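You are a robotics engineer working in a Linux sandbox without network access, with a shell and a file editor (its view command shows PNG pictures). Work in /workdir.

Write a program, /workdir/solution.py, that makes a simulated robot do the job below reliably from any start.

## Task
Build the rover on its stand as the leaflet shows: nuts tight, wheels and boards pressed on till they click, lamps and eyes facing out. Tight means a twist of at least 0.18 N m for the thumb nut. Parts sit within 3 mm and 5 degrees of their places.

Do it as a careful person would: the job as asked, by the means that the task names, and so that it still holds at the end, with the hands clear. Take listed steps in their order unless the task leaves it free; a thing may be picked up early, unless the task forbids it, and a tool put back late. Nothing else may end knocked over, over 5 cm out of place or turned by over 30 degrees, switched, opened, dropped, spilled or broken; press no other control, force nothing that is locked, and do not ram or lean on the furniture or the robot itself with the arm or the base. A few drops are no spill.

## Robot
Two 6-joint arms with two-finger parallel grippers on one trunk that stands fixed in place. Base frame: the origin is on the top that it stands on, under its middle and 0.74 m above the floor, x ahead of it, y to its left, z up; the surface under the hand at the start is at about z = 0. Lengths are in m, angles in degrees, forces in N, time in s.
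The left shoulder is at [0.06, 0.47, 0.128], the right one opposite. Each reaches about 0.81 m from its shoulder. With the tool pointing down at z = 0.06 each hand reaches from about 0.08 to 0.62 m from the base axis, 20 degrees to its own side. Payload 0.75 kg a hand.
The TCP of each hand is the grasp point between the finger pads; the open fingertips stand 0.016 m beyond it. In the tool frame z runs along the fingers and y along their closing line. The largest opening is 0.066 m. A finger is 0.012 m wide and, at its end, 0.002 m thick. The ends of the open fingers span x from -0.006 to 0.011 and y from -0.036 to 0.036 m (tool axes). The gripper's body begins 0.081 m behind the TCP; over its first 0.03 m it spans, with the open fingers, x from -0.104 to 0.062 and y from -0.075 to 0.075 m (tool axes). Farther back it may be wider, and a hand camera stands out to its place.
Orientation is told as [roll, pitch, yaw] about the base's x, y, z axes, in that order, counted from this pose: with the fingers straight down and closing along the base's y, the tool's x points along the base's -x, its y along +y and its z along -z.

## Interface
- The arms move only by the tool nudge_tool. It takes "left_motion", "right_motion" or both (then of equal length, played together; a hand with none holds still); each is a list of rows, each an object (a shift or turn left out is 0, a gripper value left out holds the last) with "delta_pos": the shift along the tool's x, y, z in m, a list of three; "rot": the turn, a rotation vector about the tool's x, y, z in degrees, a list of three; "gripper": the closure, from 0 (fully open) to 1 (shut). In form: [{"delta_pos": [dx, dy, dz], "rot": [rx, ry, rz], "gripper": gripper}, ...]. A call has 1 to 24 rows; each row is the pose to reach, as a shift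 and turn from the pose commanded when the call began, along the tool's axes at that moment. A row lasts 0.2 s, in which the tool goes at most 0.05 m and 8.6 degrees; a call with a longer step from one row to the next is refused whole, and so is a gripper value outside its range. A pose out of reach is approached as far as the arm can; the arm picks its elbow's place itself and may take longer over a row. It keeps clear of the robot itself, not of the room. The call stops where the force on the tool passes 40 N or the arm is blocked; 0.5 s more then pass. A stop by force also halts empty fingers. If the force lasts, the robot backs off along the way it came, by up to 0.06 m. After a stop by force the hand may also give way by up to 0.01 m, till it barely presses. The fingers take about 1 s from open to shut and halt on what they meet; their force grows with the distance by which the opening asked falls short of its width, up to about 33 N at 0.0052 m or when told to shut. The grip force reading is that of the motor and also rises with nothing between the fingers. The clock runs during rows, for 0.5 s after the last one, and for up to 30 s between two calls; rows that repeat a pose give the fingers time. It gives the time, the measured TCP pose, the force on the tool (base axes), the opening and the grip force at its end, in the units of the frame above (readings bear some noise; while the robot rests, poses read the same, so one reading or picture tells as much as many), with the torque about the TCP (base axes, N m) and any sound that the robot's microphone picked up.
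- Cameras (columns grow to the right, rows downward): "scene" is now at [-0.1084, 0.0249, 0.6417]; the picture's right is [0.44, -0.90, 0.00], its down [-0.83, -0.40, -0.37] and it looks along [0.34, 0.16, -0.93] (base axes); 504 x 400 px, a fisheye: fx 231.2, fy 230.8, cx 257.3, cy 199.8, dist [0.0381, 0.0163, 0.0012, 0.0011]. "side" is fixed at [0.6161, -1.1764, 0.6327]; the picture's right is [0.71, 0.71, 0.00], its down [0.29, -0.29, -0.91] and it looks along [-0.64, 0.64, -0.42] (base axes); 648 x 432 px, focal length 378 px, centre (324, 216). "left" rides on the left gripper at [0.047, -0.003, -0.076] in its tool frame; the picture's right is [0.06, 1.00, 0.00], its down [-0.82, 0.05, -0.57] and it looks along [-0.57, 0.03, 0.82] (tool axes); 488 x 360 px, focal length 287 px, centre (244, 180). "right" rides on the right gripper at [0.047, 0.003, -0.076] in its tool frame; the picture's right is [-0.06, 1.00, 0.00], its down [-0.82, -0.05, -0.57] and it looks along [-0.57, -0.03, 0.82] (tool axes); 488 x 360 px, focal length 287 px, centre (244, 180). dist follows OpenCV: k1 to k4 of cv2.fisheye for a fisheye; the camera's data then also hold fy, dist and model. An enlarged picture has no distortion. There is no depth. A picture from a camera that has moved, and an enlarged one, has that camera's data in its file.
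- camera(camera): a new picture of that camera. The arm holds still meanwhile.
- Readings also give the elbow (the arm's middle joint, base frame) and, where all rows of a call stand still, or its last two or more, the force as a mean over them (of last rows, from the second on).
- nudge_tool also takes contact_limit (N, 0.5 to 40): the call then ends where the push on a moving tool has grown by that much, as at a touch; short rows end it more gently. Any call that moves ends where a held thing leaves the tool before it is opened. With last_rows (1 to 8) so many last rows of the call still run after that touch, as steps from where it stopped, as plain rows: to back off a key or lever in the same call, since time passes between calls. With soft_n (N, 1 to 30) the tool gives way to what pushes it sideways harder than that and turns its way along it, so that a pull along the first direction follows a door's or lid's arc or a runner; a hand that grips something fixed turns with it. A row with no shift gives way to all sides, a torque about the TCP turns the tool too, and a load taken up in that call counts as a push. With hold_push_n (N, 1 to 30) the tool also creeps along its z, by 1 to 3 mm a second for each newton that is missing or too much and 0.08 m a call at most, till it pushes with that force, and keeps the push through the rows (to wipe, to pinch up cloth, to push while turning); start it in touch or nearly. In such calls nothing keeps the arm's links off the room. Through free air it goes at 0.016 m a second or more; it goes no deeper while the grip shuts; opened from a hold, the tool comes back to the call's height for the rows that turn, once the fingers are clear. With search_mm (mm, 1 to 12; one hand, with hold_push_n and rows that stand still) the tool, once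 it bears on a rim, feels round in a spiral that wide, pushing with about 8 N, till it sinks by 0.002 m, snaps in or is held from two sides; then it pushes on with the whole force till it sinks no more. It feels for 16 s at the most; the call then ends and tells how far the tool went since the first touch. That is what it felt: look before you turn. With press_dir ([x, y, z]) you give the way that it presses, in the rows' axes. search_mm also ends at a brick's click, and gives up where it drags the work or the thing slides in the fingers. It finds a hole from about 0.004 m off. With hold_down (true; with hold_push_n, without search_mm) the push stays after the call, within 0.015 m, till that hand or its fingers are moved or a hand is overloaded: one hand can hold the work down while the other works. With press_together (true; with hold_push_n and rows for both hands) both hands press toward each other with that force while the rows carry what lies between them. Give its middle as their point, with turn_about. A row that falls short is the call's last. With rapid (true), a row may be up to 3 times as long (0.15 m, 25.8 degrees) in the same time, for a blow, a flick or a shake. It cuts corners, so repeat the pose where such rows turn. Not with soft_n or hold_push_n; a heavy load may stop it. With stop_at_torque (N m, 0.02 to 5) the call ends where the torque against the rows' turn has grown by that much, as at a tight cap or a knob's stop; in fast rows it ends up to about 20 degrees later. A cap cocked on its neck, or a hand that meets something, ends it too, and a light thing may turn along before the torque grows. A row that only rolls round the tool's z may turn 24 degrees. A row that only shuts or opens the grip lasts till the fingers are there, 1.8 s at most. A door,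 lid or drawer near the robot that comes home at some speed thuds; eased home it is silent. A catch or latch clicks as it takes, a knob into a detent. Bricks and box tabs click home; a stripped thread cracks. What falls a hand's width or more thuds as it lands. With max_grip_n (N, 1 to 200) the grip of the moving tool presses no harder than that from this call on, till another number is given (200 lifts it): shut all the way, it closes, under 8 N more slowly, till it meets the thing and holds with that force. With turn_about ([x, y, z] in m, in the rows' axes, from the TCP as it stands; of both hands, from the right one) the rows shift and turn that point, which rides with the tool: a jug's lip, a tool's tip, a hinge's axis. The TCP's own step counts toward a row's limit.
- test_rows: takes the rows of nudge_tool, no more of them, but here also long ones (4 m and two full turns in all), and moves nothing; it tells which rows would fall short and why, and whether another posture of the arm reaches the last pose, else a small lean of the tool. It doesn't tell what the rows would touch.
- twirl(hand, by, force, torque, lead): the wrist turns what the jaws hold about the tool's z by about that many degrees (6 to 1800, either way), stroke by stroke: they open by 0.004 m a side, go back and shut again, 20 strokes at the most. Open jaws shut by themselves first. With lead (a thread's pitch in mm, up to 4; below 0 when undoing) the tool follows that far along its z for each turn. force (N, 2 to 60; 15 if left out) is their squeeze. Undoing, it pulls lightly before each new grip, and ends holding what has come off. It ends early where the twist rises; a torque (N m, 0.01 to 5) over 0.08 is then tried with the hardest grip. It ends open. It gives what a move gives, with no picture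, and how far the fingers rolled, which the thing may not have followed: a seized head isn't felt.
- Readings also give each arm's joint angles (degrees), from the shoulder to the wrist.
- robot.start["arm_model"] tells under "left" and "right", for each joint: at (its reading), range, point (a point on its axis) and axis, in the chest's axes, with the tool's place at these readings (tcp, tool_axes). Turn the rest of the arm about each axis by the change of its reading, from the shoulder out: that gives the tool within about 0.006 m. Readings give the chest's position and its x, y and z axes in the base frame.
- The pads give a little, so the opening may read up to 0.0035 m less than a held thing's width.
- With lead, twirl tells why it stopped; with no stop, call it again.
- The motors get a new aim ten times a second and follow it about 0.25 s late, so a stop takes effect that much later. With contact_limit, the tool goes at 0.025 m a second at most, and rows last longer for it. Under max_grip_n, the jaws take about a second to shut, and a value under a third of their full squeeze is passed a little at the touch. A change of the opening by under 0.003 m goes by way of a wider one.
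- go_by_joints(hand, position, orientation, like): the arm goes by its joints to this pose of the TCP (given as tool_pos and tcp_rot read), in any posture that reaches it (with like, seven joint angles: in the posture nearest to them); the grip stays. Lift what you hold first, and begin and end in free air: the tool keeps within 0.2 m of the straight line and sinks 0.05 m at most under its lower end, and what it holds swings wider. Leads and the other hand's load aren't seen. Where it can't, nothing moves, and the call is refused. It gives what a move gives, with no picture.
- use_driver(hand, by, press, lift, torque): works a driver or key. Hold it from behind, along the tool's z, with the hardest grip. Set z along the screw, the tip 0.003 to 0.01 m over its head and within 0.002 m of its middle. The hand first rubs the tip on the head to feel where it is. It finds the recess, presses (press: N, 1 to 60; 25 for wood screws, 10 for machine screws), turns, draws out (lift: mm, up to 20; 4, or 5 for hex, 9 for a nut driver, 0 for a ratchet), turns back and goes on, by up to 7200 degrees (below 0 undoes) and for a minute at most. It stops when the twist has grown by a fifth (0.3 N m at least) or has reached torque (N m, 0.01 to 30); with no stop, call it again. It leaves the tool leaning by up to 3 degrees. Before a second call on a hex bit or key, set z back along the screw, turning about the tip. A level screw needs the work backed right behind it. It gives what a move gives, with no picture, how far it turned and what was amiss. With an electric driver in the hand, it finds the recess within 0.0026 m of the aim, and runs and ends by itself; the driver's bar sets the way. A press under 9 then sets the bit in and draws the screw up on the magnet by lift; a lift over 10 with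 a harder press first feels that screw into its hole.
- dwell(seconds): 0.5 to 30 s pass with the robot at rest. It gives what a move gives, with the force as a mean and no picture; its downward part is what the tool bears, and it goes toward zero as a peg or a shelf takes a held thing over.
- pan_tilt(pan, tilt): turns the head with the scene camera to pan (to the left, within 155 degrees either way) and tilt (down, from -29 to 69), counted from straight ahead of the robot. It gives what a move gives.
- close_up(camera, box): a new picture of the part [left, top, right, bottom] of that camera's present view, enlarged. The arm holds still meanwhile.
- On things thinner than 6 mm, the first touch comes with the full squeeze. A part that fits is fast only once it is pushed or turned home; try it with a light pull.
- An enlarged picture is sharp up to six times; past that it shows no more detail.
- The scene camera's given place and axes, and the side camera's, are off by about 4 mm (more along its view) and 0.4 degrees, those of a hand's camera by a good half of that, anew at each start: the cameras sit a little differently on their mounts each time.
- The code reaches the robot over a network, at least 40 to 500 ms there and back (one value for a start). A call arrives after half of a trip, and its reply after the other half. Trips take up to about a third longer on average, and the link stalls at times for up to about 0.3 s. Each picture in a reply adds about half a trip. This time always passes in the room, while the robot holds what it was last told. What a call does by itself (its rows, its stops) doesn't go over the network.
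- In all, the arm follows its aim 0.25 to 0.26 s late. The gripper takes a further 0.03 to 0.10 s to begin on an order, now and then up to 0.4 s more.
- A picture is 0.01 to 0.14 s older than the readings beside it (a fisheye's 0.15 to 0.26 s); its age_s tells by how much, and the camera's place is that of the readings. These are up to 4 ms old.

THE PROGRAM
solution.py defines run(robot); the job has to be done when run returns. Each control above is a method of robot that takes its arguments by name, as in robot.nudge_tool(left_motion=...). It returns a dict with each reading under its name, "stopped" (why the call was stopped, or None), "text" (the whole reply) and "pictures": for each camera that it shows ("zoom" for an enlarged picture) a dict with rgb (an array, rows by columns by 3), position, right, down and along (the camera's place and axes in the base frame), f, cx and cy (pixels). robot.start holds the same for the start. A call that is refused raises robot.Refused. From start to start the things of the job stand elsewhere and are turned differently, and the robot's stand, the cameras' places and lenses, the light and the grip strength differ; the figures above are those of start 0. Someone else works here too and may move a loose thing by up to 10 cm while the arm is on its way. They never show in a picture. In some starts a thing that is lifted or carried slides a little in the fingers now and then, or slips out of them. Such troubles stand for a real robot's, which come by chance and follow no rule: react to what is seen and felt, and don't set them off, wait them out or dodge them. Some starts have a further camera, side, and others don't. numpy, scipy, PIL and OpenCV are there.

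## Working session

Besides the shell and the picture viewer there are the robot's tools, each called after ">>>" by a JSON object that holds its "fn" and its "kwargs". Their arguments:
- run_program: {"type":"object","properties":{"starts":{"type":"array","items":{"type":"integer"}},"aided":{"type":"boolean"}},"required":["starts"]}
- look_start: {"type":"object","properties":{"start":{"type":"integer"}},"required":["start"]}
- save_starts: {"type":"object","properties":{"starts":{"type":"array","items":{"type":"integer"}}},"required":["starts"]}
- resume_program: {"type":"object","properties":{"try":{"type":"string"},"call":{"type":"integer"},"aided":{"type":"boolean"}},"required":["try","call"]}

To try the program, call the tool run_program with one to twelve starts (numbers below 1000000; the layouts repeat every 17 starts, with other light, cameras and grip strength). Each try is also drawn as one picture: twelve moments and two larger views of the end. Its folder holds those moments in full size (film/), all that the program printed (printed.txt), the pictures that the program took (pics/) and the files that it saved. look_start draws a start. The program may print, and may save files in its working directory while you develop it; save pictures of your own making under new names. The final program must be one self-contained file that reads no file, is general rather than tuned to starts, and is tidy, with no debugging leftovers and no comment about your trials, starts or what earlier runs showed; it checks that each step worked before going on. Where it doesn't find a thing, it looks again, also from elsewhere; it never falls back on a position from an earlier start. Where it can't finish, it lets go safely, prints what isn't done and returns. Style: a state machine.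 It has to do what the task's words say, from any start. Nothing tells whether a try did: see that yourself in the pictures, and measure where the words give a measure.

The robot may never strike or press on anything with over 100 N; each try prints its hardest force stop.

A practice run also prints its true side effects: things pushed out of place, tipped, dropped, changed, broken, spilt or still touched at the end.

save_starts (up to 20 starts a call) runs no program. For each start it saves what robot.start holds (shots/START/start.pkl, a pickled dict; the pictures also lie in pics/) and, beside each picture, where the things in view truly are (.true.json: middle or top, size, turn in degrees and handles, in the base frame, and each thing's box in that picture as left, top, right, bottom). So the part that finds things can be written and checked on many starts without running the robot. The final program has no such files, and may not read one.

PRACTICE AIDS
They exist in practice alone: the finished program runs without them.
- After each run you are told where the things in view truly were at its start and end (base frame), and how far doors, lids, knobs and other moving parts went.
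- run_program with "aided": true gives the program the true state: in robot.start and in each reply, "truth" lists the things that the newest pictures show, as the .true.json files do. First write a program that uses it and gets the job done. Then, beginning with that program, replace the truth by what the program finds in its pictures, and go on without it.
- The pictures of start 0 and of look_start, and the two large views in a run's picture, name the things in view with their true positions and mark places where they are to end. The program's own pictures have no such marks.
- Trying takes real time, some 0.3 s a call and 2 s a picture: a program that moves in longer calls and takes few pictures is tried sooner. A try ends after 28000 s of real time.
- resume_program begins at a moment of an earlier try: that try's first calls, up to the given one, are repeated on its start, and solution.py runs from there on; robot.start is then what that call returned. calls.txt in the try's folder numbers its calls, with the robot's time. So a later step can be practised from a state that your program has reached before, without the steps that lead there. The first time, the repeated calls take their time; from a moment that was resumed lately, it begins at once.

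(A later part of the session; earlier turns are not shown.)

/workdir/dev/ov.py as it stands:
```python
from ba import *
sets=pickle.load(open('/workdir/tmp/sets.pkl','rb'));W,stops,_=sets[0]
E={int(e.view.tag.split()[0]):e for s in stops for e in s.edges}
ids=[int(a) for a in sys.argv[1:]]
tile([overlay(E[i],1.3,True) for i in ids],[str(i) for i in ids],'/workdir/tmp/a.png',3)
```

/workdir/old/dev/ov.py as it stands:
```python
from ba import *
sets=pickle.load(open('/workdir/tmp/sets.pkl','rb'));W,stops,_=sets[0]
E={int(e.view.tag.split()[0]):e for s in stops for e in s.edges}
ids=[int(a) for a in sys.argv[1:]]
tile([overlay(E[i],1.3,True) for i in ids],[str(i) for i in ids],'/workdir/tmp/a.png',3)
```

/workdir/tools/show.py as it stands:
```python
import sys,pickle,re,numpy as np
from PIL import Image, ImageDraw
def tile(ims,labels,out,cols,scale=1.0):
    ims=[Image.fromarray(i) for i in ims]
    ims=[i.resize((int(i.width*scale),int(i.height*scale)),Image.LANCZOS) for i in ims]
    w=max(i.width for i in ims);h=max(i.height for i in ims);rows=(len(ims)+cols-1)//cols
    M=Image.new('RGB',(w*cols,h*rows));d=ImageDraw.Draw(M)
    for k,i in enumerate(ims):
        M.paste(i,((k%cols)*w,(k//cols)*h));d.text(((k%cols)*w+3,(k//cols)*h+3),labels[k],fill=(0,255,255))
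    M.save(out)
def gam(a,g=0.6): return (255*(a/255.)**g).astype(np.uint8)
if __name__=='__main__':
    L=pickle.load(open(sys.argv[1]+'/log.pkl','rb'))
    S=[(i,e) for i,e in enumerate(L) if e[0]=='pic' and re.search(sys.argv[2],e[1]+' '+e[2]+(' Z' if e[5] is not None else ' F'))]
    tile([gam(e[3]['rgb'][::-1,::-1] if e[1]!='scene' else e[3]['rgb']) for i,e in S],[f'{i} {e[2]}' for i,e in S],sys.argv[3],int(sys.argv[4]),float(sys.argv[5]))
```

```bash
cd /workdir && cut -c1-200 runs/011_start0/log.txt | head -260
```

```text
   7      3 == calibrate chassis 
   8     12 move l to [270. 300. 170.] miss [-0.4 -0.5 0. -0.1 0.2 -0. ] F [ 6. -3. 2.]
  11     16 move l to [130. 235. 140.] miss [ 1.6 0.6 -0.2 0. -0.2 -0.2] F [1. 0. 4.]
  12     16 fit#1 left hand [ 7.9 -3.7 3. -0.3 -1.4 -0.2] m 0.95/291 
  13     19 move r to [ 270. -300. 170.] miss [ 0.6 -1.2 0.3 -0.2 0.1 0.2] F [1. 1. 4.]
  16     23 move r to [ 130. -235. 140.] miss [-0.4 -1.1 -0.3 -0.2 0.1 -0.1] F [-0. -0. 3.]
  17     23 fit#2 right hand [10.3 5.7 3.4 -0. -2.4 0.4] m 0.91/426 
  17     23 == choose chassis 
  18     23 == approach chassis yaw -8>-35 tilt 0 w 40 final True
  19     26 move l to [178. 285. 70.] miss [-0.2 -0.7 -0.4 -0.1 0. -0.2] F [ 0. -1. 4.]
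  20     26 fit#3 left hand [ 1.1 -0.3 -0.3 0.1 -0. 0.2] m 0.84/268 
  20     26 fit#4 chassis [ 0. -0. -0.1 -0.1 0. -0. ] m 0.83/213 
  20     26 == take chassis 
  21     28 move l to [178. 285. 53.] miss [-0.4 -0.4 0.2 0.2 0.2 -0.1] F [1. 0. 3.]
  22     28 fit#5 left hand [-0. -0.1 -0.1 -0. -0.1 0. ] m 0.87/252 
  22     28 fit#6 chassis [ 0. -0. -0. -0.1 0. -0. ] m 0.87/204 
  23     31 move l to [178. 285. 28.] miss [-0.6 0.1 0.6 -0. 0.1 0. ] F [ 0. -1. 4.]
  24     32 grip 0 -> 40.1 33.0 went [ 0.3 -0.2 -1.3 -0.1 -0.1 -0. ]
  25     34 move l to [178. 285. 43.] miss [-0.6 0.9 -0.6 -0.2 -0.2 0.1] F [ 1. -1. -7.]
  26     34 fit#7 left hand [ 0.7 -0.1 0.3 -0.2 0. -0.1] m 0.98/39 
  26     34 fit#8 chassis [-0.1 0.2 1.3 -0.1 0.1 -0.1] m 0.83/190 hold [ 0.5 0.1 0.7 -0. -0.1 -0.2]
  26     34 == bring chassis 
  27     38 move l to [196. -32. 70.] miss [-2.2 2.2 -4.9 0.7 0.8 -0.1] F [-1. 7. 0.]
  28     38 fit#9 left hand [-0.1 -1.5 2.1 -0.1 -0. -0.2] m 0.97/30 
  28     38 fit#10 chassis [-0.4 -0. 0. 0. -0.1 0. ] m 0.84/188 | seat [-3.6 0.8 31.7 0.6 0.6 -0.1] hold [ 0.1 0.1 0.7 -0. -0.2 -0.1]
  28     38 == insert chassis 
  29     41 move l to [196. -32. 48.] miss [-0.8 0.6 -2.5 0.3 0.5 -0. ] F [-1. -1. 3.]
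  30     41 fit#11 left hand [-0.1 0.2 0.2 0. 0. -0. ] m 0.94/28 
  30     41 fit#12 chassis [ 0.1 -0. 0. 0. 0. -0. ] m 0.85/190 | seat [-0.8 0.8 10.2 0.3 0.5 -0. ] hold [ 0.2 0.1 0.7 -0. -0.2 -0.1]
  31     42 move l to [196. -32. 46.] miss [-0.2 0.9 -3.3 0.3 0.2 0. ] F [ 5. -16. -1.]
  32     44 move l to [196. -32. 46.] miss [-0.3 0.1 -1.5 0.1 0.1 0. ] F [ 0. -2. -6.]
  33     45 move l to [196. -32. 46.] miss [ 0.4 -0.1 -0. -0. -0.2 -0.2] F [ 2. -7. -4.]
  34     47 move l to [196. -32. 35.] miss [-0.3 -0.2 1.2 -0.1 0. 0. ] F [-0. 0. 5.]
  35     47 fit#13 left hand [ 0.2 -0.3 0.2 0.4 -0. 0. ] m 0.93/42 
  35     47 fit#14 chassis [ 0.2 0. 0. -0. 0.1 0. ] m 0.87/185 | seat [ 0.3 -0.3 0.9 0. 0.2 0. ] hold [ 0.4 0.1 0.8 -0. -0. -0.1]
  36     49 move l to [196. -32. 33.] miss [ 0.4 -0.4 2.8 -0.1 0.1 -0. ] F [ 2. -7. 9.]
  37     49 fit#15 left hand [-0.1 -0.1 0.1 0.2 -0. 0. ] m 0.88/42 
  37     49 fit#16 chassis [-0. -0. 0. -0. 0. -0.] m 0.87/185 | seat [ 0.4 -0.4 0.9 -0.1 0.1 -0. ] hold [ 0.4 0.1 0.8 -0.1 -0. -0.1]
  38     50 move l to [196. -32. 33.] miss [ 0.4 -0.4 2.8 -0.1 0. -0. ] F [ 2. -6. 12.]
  39     50 fit#17 left hand [-0.1 -0.1 0.1 0.2 -0. 0.1] m 0.88/42 
  39     50 fit#18 chassis [ 0. 0. -0. 0. 0.1 0. ] m 0.87/184 | seat [ 0.4 -0.4 0.8 -0.1 0.1 -0. ] hold [ 0.4 0.1 0.8 -0. 0.1 -0.1]
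  40     52 move l to [196. -32. 33.] miss [ 0.5 -0.4 2.9 -0.2 -0.1 0. ] F [ 3. -7. 12.]
  41     52 fit#19 left hand [-0.1 -0. 0.1 0.1 -0. 0. ] m 0.91/42 
  41     52 fit#20 chassis [-0.1 0. -0. 0. 0.2 -0. ] m 0.87/186 | seat [ 0.4 -0.4 0.9 -0.1 0.1 -0. ] hold [ 0.4 0.1 0.8 -0. 0.3 -0.1]
  41     52 == release chassis 
  42     54 push [0 0 0] went [-0.2 0.3 0.1 0.1 -0. -0. ] F [-1. 4. -2.]
  43     55 grip 47 -> 47.4 0.0 went [ 0.4 -0.2 1.5 -0. -0. 0. ]
  44     58 move l to [196. -32. 76.] miss [-0.3 0.5 -0.6 0.1 0.2 0.2] F [ 1. -2. -6.]
  44     58 == inspect chassis 
  45     59 move l to [196. -32. 90.] miss [ 0.5 -0.4 1.8 -0.2 -0.2 0. ] F [ 0. 0. -6.]
  46     59 fit#21 left hand [-0.1 -0.3 -0.7 -0.1 -0.3 -0.1] m 0.87/250 
  46     59 fit#22 chassis [ 0. -0. 0.2 -0.1 -0.1 0.1] m 0.89/190 | seat [ 0. -0. 0.2 -0.1 -0.1 0.1]
  46     59 == choose right motor 
  48     64 move l to [270. 300. 170.] miss [-0.4 -0.2 1. -0.2 0. -0.1] F [ 6. -5. 1.]
  48     64 == approach right motor yaw -2>-35 tilt 0 w 18.3 final True
  49     67 move r to [ 239. -207. 58.] miss [ 0.1 -0. 0.7 0.1 -0.1 0.3] F [1. 1. 4.]
  51     67 fit#23 right hand [-1.2 1.2 0.6 -0.2 -0. 0.1] m 0.85/438 
  51     67 fit#24 right motor [-0.1 0. 0.2 0. 0.1 0.1] m 0.89/238 
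  51     67 == take right motor 
  52     70 move r to [ 239. -207. 31.] miss [0.5 0.7 0.2 0.2 0.1 0.3] F [0. 2. 4.]
  53     70 fit#25 right hand [-0.3 0. 0.3 0. -0. 0.2] m 0.91/224 
  53     70 fit#26 right motor [-0.2 0. 0.2 -0. 0.1 0. ] m 0.91/123 
  54     72 move r to [ 239. -207. 16.] miss [ 0.4 -0.3 0.2 -0.2 -0.1 -0. ] F [1. 1. 5.]
  55     73 grip 0 -> 18.0 33.1 went [ 0. 0.3 -1. 0.2 -0.1 -0.1]
  56     75 move r to [ 240. -207. 31.] miss [-0.8 -1.1 -1.7 -0.2 0.1 -0.1] F [ 1. 1. -8.]
  58     75 fit#27 right hand [-0.1 -0.1 0.2 0.1 -0.1 0.2] m 0.94/93 
  58     75 fit#28 right motor [ 0.1 -0.6 1. -0.5 -0. 0.1] m 0.70/239 hold [-0.3 -0.2 0.8 -0.3 0.1 0.2]
  58     75 == bring right motor 
  59     79 move r to [193. -66. 85.] miss [-0.3 -0.2 -0.2 0.1 -0.2 -0.1] F [0. 1. 4.]
  61     79 fit#29 right hand [-0.6 0.4 0.4 -0. -0. -0.1] m 0.80/112 
  61     79 fit#30 right motor [-0.4 0.2 1.1 -0. 3.1 -0.1] m 0.77/219 | seat [-1.2 0.3 42.6 0. 2.9 -0.3] hold [-0.1 -0. 1.9 -0.3 3.1 0.1]
  61     79 == insert right motor 
  62     82 move r to [193. -66. 62.] miss [-0.1 -0.3 -0.4 0. 0.1 -0.2] F [1. 1. 4.]
  64     82 fit#31 right hand [-0.1 -0.1 -0.1 0. 0. -0. ] m 0.71/123 
  64     82 fit#32 right motor [-0.1 -0.1 0.2 -0.3 0.1 -0.1] m 0.71/221 | seat [-0.3 -0.4 18.9 -0.2 0.2 -0.3] hold [-0.2 0. 2.1 -0.6 3.3 -0. ]
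  65     84 move r to [193. -66. 60.] miss [ 0.2 0. 0.4 -0.2 0. 0. ] F [ 1. -1. 4.]
  66     87 move r to [193. -66. 49.] miss [-0.4 -0.2 -0.3 -0.1 0.1 0.3] F [0. 2. 4.]
  68     87 fit#33 right hand [ 0.3 -0.6 -0.6 0.4 -0.2 -0. ] m 0.74/165 
  68     87 fit#34 right motor [ 0. 0. 1.3 -0.1 -2.7 0.4] m 0.71/217 | seat [-0.1 -0.6 7. -0.1 -2.6 0.7] hold [-0.6 0.1 3.4 -0.7 0.5 0.3]
  69     89 move r to [193. -66. 39.] miss [-0.5 0.3 4.8 -0. -0.2 0.4] F [ 1. -0. 16.]
  71     89 fit#35 right hand [ 0.4 -0.4 -0.6 0.3 -0.4 -0.2] m 0.72/163 
  71     89 fit#36 right motor [ 0.3 -0. 0.7 0.3 -2.1 -0.2] m 0.72/215 | seat [ 0.1 -0.1 3.2 0.3 -2.4 0.1] hold [-0.7 0. 4. -0.5 -1.6 0.2]
  72     91 move r to [193. -66. 39.] miss [-0.6 0. 5.1 0.3 -0.3 0.4] F [-1. -0. 16.]
  74     91 fit#37 right hand [ 0.2 -0.2 -0.4 0.4 -0.3 -0.2] m 0.74/164 
  74     91 fit#38 right motor [ 0.2 0.1 0. 0.3 -0.6 -0.1] m 0.75/216 | seat [-0.1 0.1 3. 0.7 -1. 0.2] hold [-0.6 0.1 4.1 -0.1 -2.2 0. ]
  75     93 move r to [193. -66. 39.] miss [-0.5 0.1 5.1 0.4 0.1 0.3] F [-2. -5. 16.]
  77     93 fit#39 right hand [ 0.2 -0.1 -0.2 0.4 -0.2 -0. ] m 0.77/172 
  77     93 fit#40 right motor [ 0. 0. 0. 0.1 -0.1 -0.1] m 0.77/214 | seat [-0.2 0.1 3.1 0.6 -0. 0.2] hold [-0.7 0.1 4.1 -0.1 -2.3 -0. ]
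  77     93 == release right motor 
  78     95 push [0 0 0] went [-0.1 -0. 0.2 0. 0. 0. ] F [ 1. -2. 2.]
  79     96 grip 25.3 -> 25.0 0.1 went [0. 0. 0. 0. 0. 0.]
  80     98 move r to [193. -66. 63.] miss [ 0.7 -0.6 -1.3 -0.1 -0.2 -0.2] F [-0. 0. -6.]
  80     98 == inspect right motor 
  81    100 move r to [193. -67. 77.] miss [ 0.5 -0.3 -1.1 0. -0. 0. ] F [-0. 1. -6.]
  83    100 fit#41 right hand [-0.3 -0. 0. 0.1 -0. 0. ] m 0.84/649 
  83    100 fit#42 right motor [-0.2 -0.2 2.9 0.2 -0.5 -0.1] m 0.90/238 | seat [-0.2 -0.2 2.9 0.2 -0.5 -0.1]
  83    100 == choose left motor 
  84    100 == approach left motor yaw -2>-35 tilt 0 w 18.3 final True
  85    104 move r to [ 237. -281. 58.] miss [-0.5 0. 0.7 -0.2 0.1 0.2] F [0. 0. 5.]
  87    104 fit#43 right hand [-0. 0.5 -0.6 -0.1 -0.2 -0.2] m 0.92/317 
  87    104 fit#44 left motor [-0. 0. 0.1 -0. 0.1 0.1] m 0.92/243 
  87    104 == take left motor 
  88    107 move r to [ 237. -281. 31.] miss [ 0.2 -0.4 0.9 0.1 0.2 0.3] F [1. 0. 4.]
  89    107 fit#45 right hand [ 0.1 0.1 0.2 -0.1 -0.1 -0. ] m 0.93/151 
  89    107 fit#46 left motor [-0. 0.1 0.1 -0. 0.1 0.2] m 0.93/122 
  90    109 move r to [ 237. -281. 16.] miss [ 0.4 0.8 0.7 0. -0.2 0.2] F [2. 0. 4.]
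  91    110 grip 0 -> 17.7 32.9 went [-0.3 -0.1 -0.4 -0. 0. -0. ]
  92    112 move r to [ 237. -280. 32.] miss [-0.5 -0.8 -1.1 -0.2 0.1 -0.1] F [ 1. 0. -7.]
  94    112 fit#47 right hand [-0.1 -0.3 -0.2 0. 0. -0.1] m 0.92/24 
  94    112 fit#48 left motor [ 0.1 0.7 0.7 -0.3 0.5 0.2] m 0.74/243 hold [-0.2 -0.1 0. -0.3 0.7 -0. ]
  94    112 == bring left motor 
  95    117 move r to [227. -16. 86.] miss [-1.3 -0.5 -0.3 -0.1 0.1 0.4] F [1. 2. 4.]
  97    117 fit#49 right hand [ 0.8 -0.6 0.8 0.3 0.1 -0.1] m 0.69/215 
  97    117 fit#50 left motor [-0.3 0.1 1.1 0.3 2. 0. ] m 0.76/226 | seat [-1. -0.9 42.7 0.3 2.1 0.3] hold [-0.1 -0. 1.1 -0.1 2.7 -0. ]
  97    117 == insert left motor 
  98    120 move r to [227. -16. 63.] miss [-0.5 -0.6 -0.7 -0.2 0.1 0.2] F [-0. -0. 3.]
 100    120 fit#51 right hand [ 0. -0.3 2.1 0.2 0.9 0.1] m 0.63/199 
 100    120 fit#52 left motor [ 0.2 0.1 1.3 -0.3 -3.1 0.2] m 0.76/222 | seat [-0.6 -0.7 21.4 -0.5 -2.7 0.5] hold [-0.5 0.1 2.4 -0.4 -0.4 0.2]
 101    122 move r to [227. -16. 59.] miss [-0.4 -0.4 -1.7 -0.2 -0.3 -0.2] F [ 6. 14. -2.]
 102    124 move r to [227. -16. 59.] miss [-0.6 -0.3 -1.2 -0.1 -0. -0. ] F [ 6. 13. -2.]
 103    124 move r to [227. -16. 59.] miss [ 0.3 0. -0.5 -0. 0. -0. ] F [ 4. 13. -2.]
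 104    127 move r to [227. -16. 48.] miss [ 1. 0.6 5.4 0.4 -0.2 -0.1] F [ 0. 0. 11.]
 106    127 fit#53 right hand [-0.1 0.5 -1.5 0.2 -0.3 0.3] m 0.76/184 
 106    127 fit#54 left motor [ 0.7 0.1 0.2 0.2 -2.7 0.1] m 0.72/217 | seat [ 1.8 1.2 10.7 0.6 -3. 0.1] hold [-0.4 0.1 2.6 -0.2 -3.2 0.2]
 107    130 move r to [227. -16. 40.] miss [ 0.2 1.2 5.5 0.5 -0. 0.1] F [ 0. -1. 12.]
 109    130 fit#55 right hand [-0.5 0. 0.1 0.2 -0. 0.2] m 0.83/192 
 109    130 fit#56 left motor [-0.3 -0.1 -0.1 -0.3 1.5 0.1] m 0.78/217 | seat [-0.1 1.2 3.4 0.3 1.5 0.2] hold [-0.3 0.1 2.4 -0.5 -1.6 0.3]
 110    132 move r to [227. -16. 40.] miss [-0.4 1.2 5.2 0.5 0.5 0.3] F [-0. -3. 10.]
 112    132 fit#57 right hand [-0. -0.1 0.1 0.1 0. 0. ] m 0.83/189 
 112    132 fit#58 left motor [ 0.3 -0. 0.3 -0.1 -1.2 0. ] m 0.77/216 | seat [-0.1 1.2 3.6 0.4 -0.7 0.3] hold [-0.3 0.1 2.7 -0.6 -2.8 0.4]
 113    134 move r to [227. -16. 40.] miss [-0.5 1.2 5.6 0.3 -0.2 0.3] F [ 1. 4. 15.]
 115    134 fit#59 right hand [ 0.1 -0. -0. 0.2 -0. -0. ] m 0.84/192 
 115    134 fit#60 left motor [-0. -0. -0.1 -0.1 0.3 -0. ] m 0.77/217 | seat [-0.2 1.1 3.5 0.3 0.1 0.3] hold [-0.3 0. 2.6 -0.7 -2.5 0.3]
 115    134 == release left motor 
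 116    136 push [0 0 0] went [-0. 0. 0.2 -0. 0.1 0.1] F [0. 2. 0.]
 117    137 grip 25.3 -> 24.7 0.0 went [-0. 0. 0.2 0. 0. -0. ]
 118    139 move r to [227. -15. 63.] miss [ 0.4 -0.4 -1.5 0. -0.1 -0. ] F [ 1. 0. -6.]
 118    139 == inspect left motor 
 119    140 move r to [227. -16. 77.] miss [ 0. 0.3 -1.2 0.2 0.1 -0. ] F [ 2. 1. -6.]
 121    140 fit#61 right hand [-0.5 -1.1 0.2 0.3 -0.5 0.1] m 0.72/702 
 121    140 fit#62 left motor [-0.3 1.1 4. 1. 0.2 0.6] m 0.88/241 | seat [-0.3 1.1 4. 1. 0.2 0.6]
 121    140 == choose right wheel 
 122    140 == approach right wheel yaw 88>55 tilt 0 w 59.6 final True
 123    147 move r to [ 235. -348. 70.] miss [ 0.2 0.1 0.9 -0.2 0.2 -0.2] F [ 0. -0. 4.]
 125    147 fit#63 right hand [ 1.1 0.1 -0.6 -0.4 -0.2 -0.1] m 0.84/523 
 125    147 fit#64 right wheel [ 0. 0.1 -0.4 -0.4 0. -0. ] m 0.96/234 
 125    147 == take right wheel 
 126    150 move r to [ 235. -348. 53.] miss [-0.3 -0.4 0.9 -0.1 -0.2 0.1] F [-0. 0. 4.]
 127    150 fit#65 right hand [-0.4 0. 0.1 -0.1 0.1 0. ] m 0.83/319 
 127    150 fit#66 right wheel [-0. 0.2 -0.4 -0.1 -0. -0. ] m 0.96/109 
 128    152 move r to [ 235. -348. 27.] miss [ 0.2 -1.2 0.6 0.1 -0. 0. ] F [ 1. -0. 5.]
 129    153 move r to [ 235. -348. 27.] miss [ 0.3 -0.3 0.4 -0.1 0. -0.1] F [ 7. 4. -2.]
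 130    154 grip 0 -> 58.5 32.6 went [-0.4 0.3 0.3 -0.2 0. -0. ]
 131    156 move r to [ 235. -348. 44.] miss [-0.5 0.9 -0.4 0.1 -0.1 0. ] F [ 1. 1. -7.]
 133    156 fit#67 right hand [ 0.4 -0.6 0.2 0. -0. -0. ] m 0.70/190 
 133    156 fit#68 right wheel [ 0.4 -0.2 0.2 0.2 0. 0. ] m 0.97/273 hold [-0.5 -0.1 -0.2 0.1 -0.2 0.1]
 133    156 == bring right wheel 
 134    162 move r to [154. -85. 71.] miss [-1.4 0.1 -1.2 -0.1 0.4 -0. ] F [-0. -0. 4.]
 136    162 fit#69 right hand [ 0.7 0.6 1.3 -0.7 0.9 -0.5] m 0.73/412 
 136    162 fit#70 right wheel [-0.1 -0.1 0. 0.1 0. 0. ] m 0.97/242 | seat [ -0.2 -12. 29.9 -1.1 -0.5 -0.3] hold [-0.6 -0.1 -0.2 0.1 -0.3 0.1]
 136    162 == insert right wheel 
 137    164 move r to [154. -85. 41.] miss [-0.5 0. -1.1 0.1 -0.1 0.2] F [1. 2. 4.]
 139    164 fit#71 right hand [-1.5 -1.4 1.4 -0.6 0.7 0.6] m 0.73/314 
 139    164 fit#72 right wheel [ 0.1 -0.1 -0. -0.1 0. 0. ] m 0.95/261 | seat [ 1.1 -13.1 -0.4 -0.3 -0.2 0.6] hold [-0.6 -0.1 -0.2 0.1 -0.2 0.2]
 140    167 move r to [156. -84. 41.] miss [-0.4 0.1 -1. -0. 0.2 0.3] F [-2. -8. 0.]
 141    168 move r to [156. -84. 41.] miss [ 0. -0.2 -0.5 0. 0.1 -0.1] F [ 2. 12. -2.]
 142    168 move r to [156. -84. 41.] miss [-0. -0.3 -0.5 0.1 -0. -0.1] F [ 3. 11. -3.]
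 143    169 move r to [156. -84. 41.] miss [-0.5 -0.6 -0.3 -0. 0.1 -0.1] F [ 0. 2. -5.]
 144    170 move r to [156. -84. 41.] miss [ 0.6 -0.1 0.4 -0.1 -0.2 -0.2] F [ 2. 4. -3.]
 145    172 move r to [162. -74. 41.] miss [-2.6 0.6 -1.1 -0.2 0.3 -0.1] F [ -3. -12. 0.]
 147    172 fit#73 right hand [-0. -0.4 0.4 -0.1 0.3 0.4] m 0.68/374 
 147    172 fit#74 right wheel [-0. 0.1 0.1 0. 0. -0. ] m 0.95/259 | seat [-0.3 -0.8 -0.7 -0.4 -0.3 0.1] hold [-0.6 -0.1 -0.1 0.1 -0.2 0.1]
 147    172 == press right wheel 
 148    175 >> nudge_tool heard: snap
 148    175 push [3. 4. 0.] went [ 2.7 1.2 0.3 0.3 -0.6 -0.5] F [-3. -4. -0.]
 150    175 fit#75 right hand [-1.8 -1.6 -0.2 0.3 -0. 0.7] m 0.67/396 
 150    175 fit#76 right wheel [-0.1 -0. -0. -0.1 0. -0. ] m 0.96/257 | seat [-0.7 0.7 -0.7 0.1 0.2 -0.2] hold [-0.6 -0. -0.1 0.1 -0.2 0.1]
 151    179 push [6. 8. 0.] went [ 8.9 2.3 0.3 0.9 -2.3 -0.8] F [-4. -4. -2.]
 153    179 fit#77 right hand [-0.5 -2.1 -1.4 0.4 -0.4 -0.5] m 0.30/453 
 153    179 !! Trouble('the hand does not see what it should')
Traceback (most recent call last):
  File "/workdir/dev/harness.py", line 84, in go
    try: J.run()
         ~~~~~^^
  File "/workdir/src/h_job.py", line 34, in run
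    self.state = getattr(self, self.state)()
                 ~~~~~~~~~~~~~~~~~~~~~~~~~^^
  File "/workdir/src/h_job.py", line 142, in press
    self.check_hold(self.look(arm, self.part))
                    ~~~~~~~~~^^^^^^^^^^^^^^^^
  File "/workdir/src/h_job.py", line 194, in look
    raise Trouble('the hand does not see what it should')
lib.Trouble: the hand does not see what it should
```

```bash
cd /workdir && cat tools/ov.py && python3 tools/ov.py '011_start0:51,58,77,83,121,150' 3 1.3
```

```text
# usage: ov.py RUN regex|a-b [cols] [scale] [step]  -> tmp/a.png
import sys,glob,re,os,numpy as np
from PIL import Image
from show import tile
F=[]
for run,pat in (x.split(':') for x in sys.argv[1].split('+')):
    fs=sorted(glob.glob(f'/workdir/runs/{run}/ov/*.jpg'));m=re.fullmatch(r'(\d+)-(\d+)',pat);num=lambda f:int(os.path.basename(f)[:4])
    F+=[f for f in fs if (int(m[1])<=num(f)<=int(m[2]) if m else num(f) in map(int,pat.split(',')) if re.fullmatch(r'[\d,]+',pat) else re.search(pat,os.path.basename(f)))]
a=sys.argv[2:]+[None]*3;F=F[::int(a[2] or 1)][:24]
tile([np.array(Image.open(f)) for f in F],[f.split('/')[-3][9:]+' '+os.path.basename(f)[:-4] for f in F],'/workdir/tmp/a.png',int(a[0] or 4),float(a[1] or .8))
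```

View /workdir/tmp/a.png

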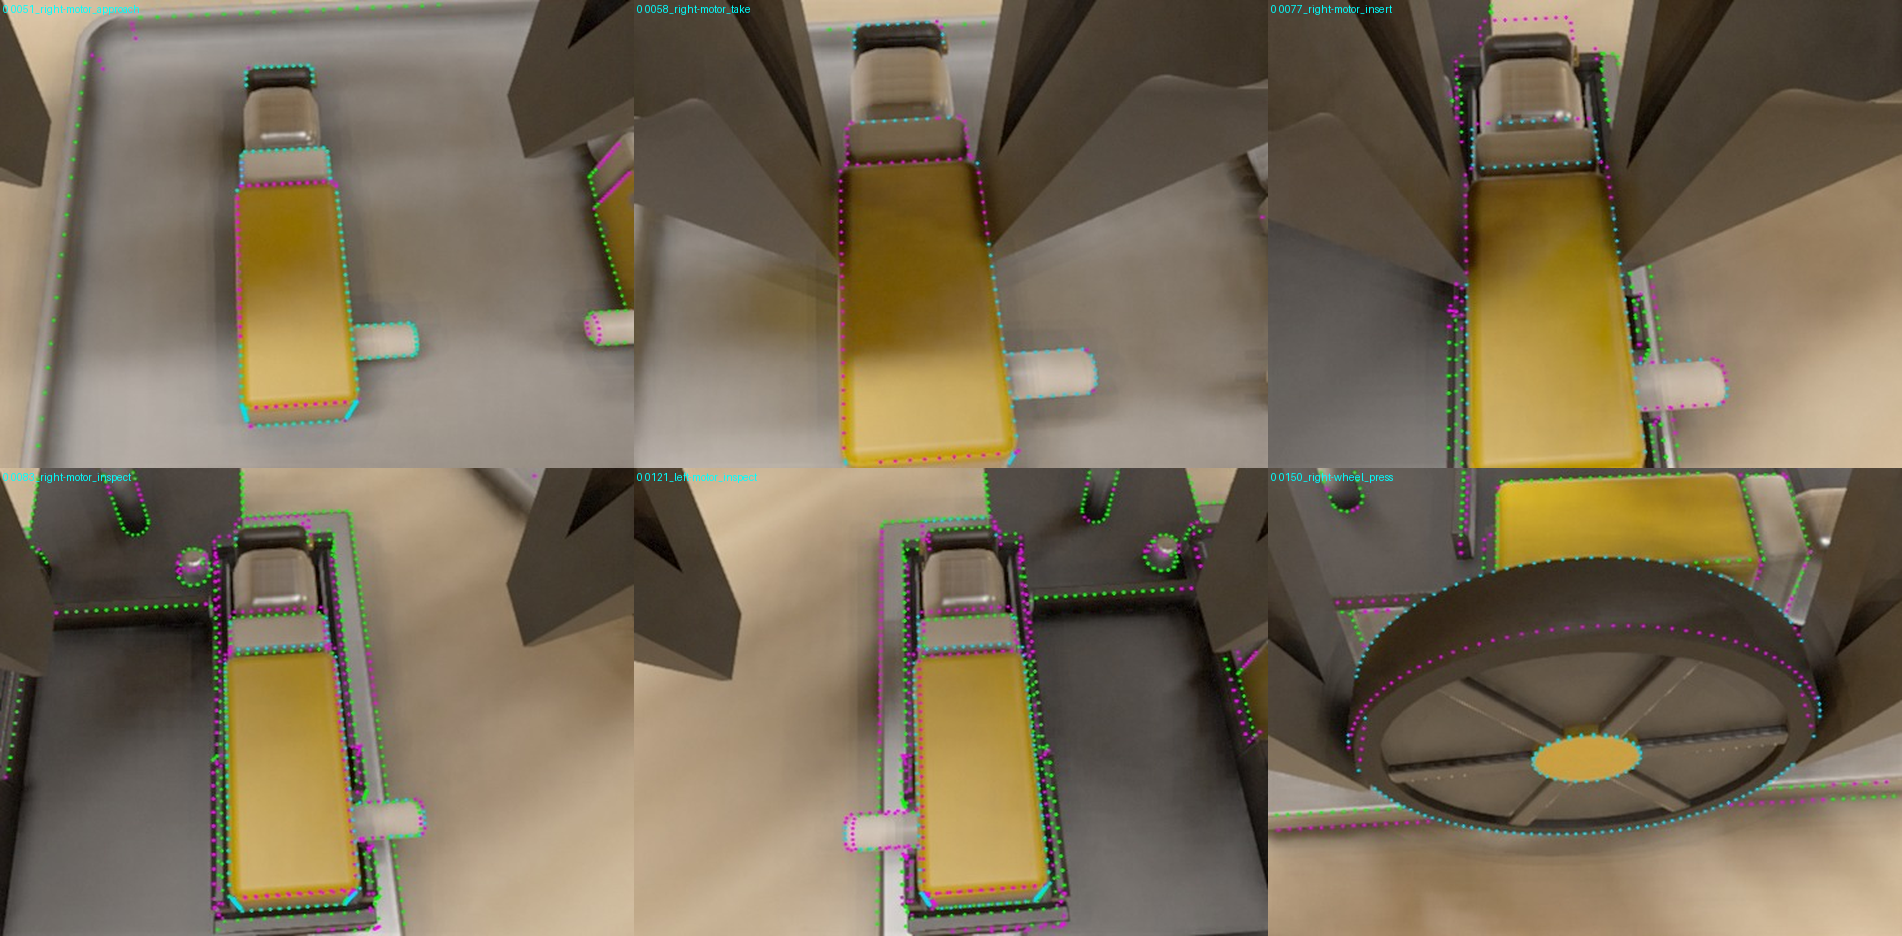

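```bash
cd /workdir && grep -A14 '== bring chassis' runs/011_start1/log.txt | cut -c1-170; grep -A42 '== bring chassis' runs/011_start5/log.txt | cut -c1-170;  grep -A6 '== bring left motor' runs/011_start2/log.txt | cut -c1-170; python3 tools/ov.py '011_start1:bring|insert+011_start5:28-36+011_start2:left-motor_bring' 4 1
```

```text
  27     32 == bring chassis 
  28     36 move l to [165. -11. 71.] miss [ 0.8 2.8 -3.2 0.7 0.1 -0.3] F [-2. 8. 1.]
  29     36 fit#9 left hand [-6.9 5. 17.6 -0.1 0.1 0.1] m 0.68/19 
  29     36 fit#10 chassis [ 0. -0. 0. -0. 0. -0.] m 0.85/191 | seat [10.2 5.8 44.6 0.6 0.1 -0.4] hold [-0.2 0. -0.5 0.1 0.1 0.4]
  29     36 == insert chassis 
  30     39 move l to [165. -11. 49.] miss [ 4.1 -0.7 7. -0.5 -0.1 0. ] F [ 3. -2. 17.]
  31     39 fit#11 left hand [-0.2 2. 0.6 0.2 0. -0. ] m 0.46/25 
  31     39 !! Trouble('the hand does not see what it should')
Traceback (most recent call last):
  File "/workdir/dev/harness.py", line 84, in go
    try: J.run()
         ~~~~~^^
  File "/workdir/src/h_job.py", line 34, in run
    self.state = getattr(self, self.state)()
                 ~~~~~~~~~~~~~~~~~~~~~~~~~^^
Traceback (most recent call last):
  File "/workdir/dev/harness.py", line 84, in go
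    try: J.run()
```

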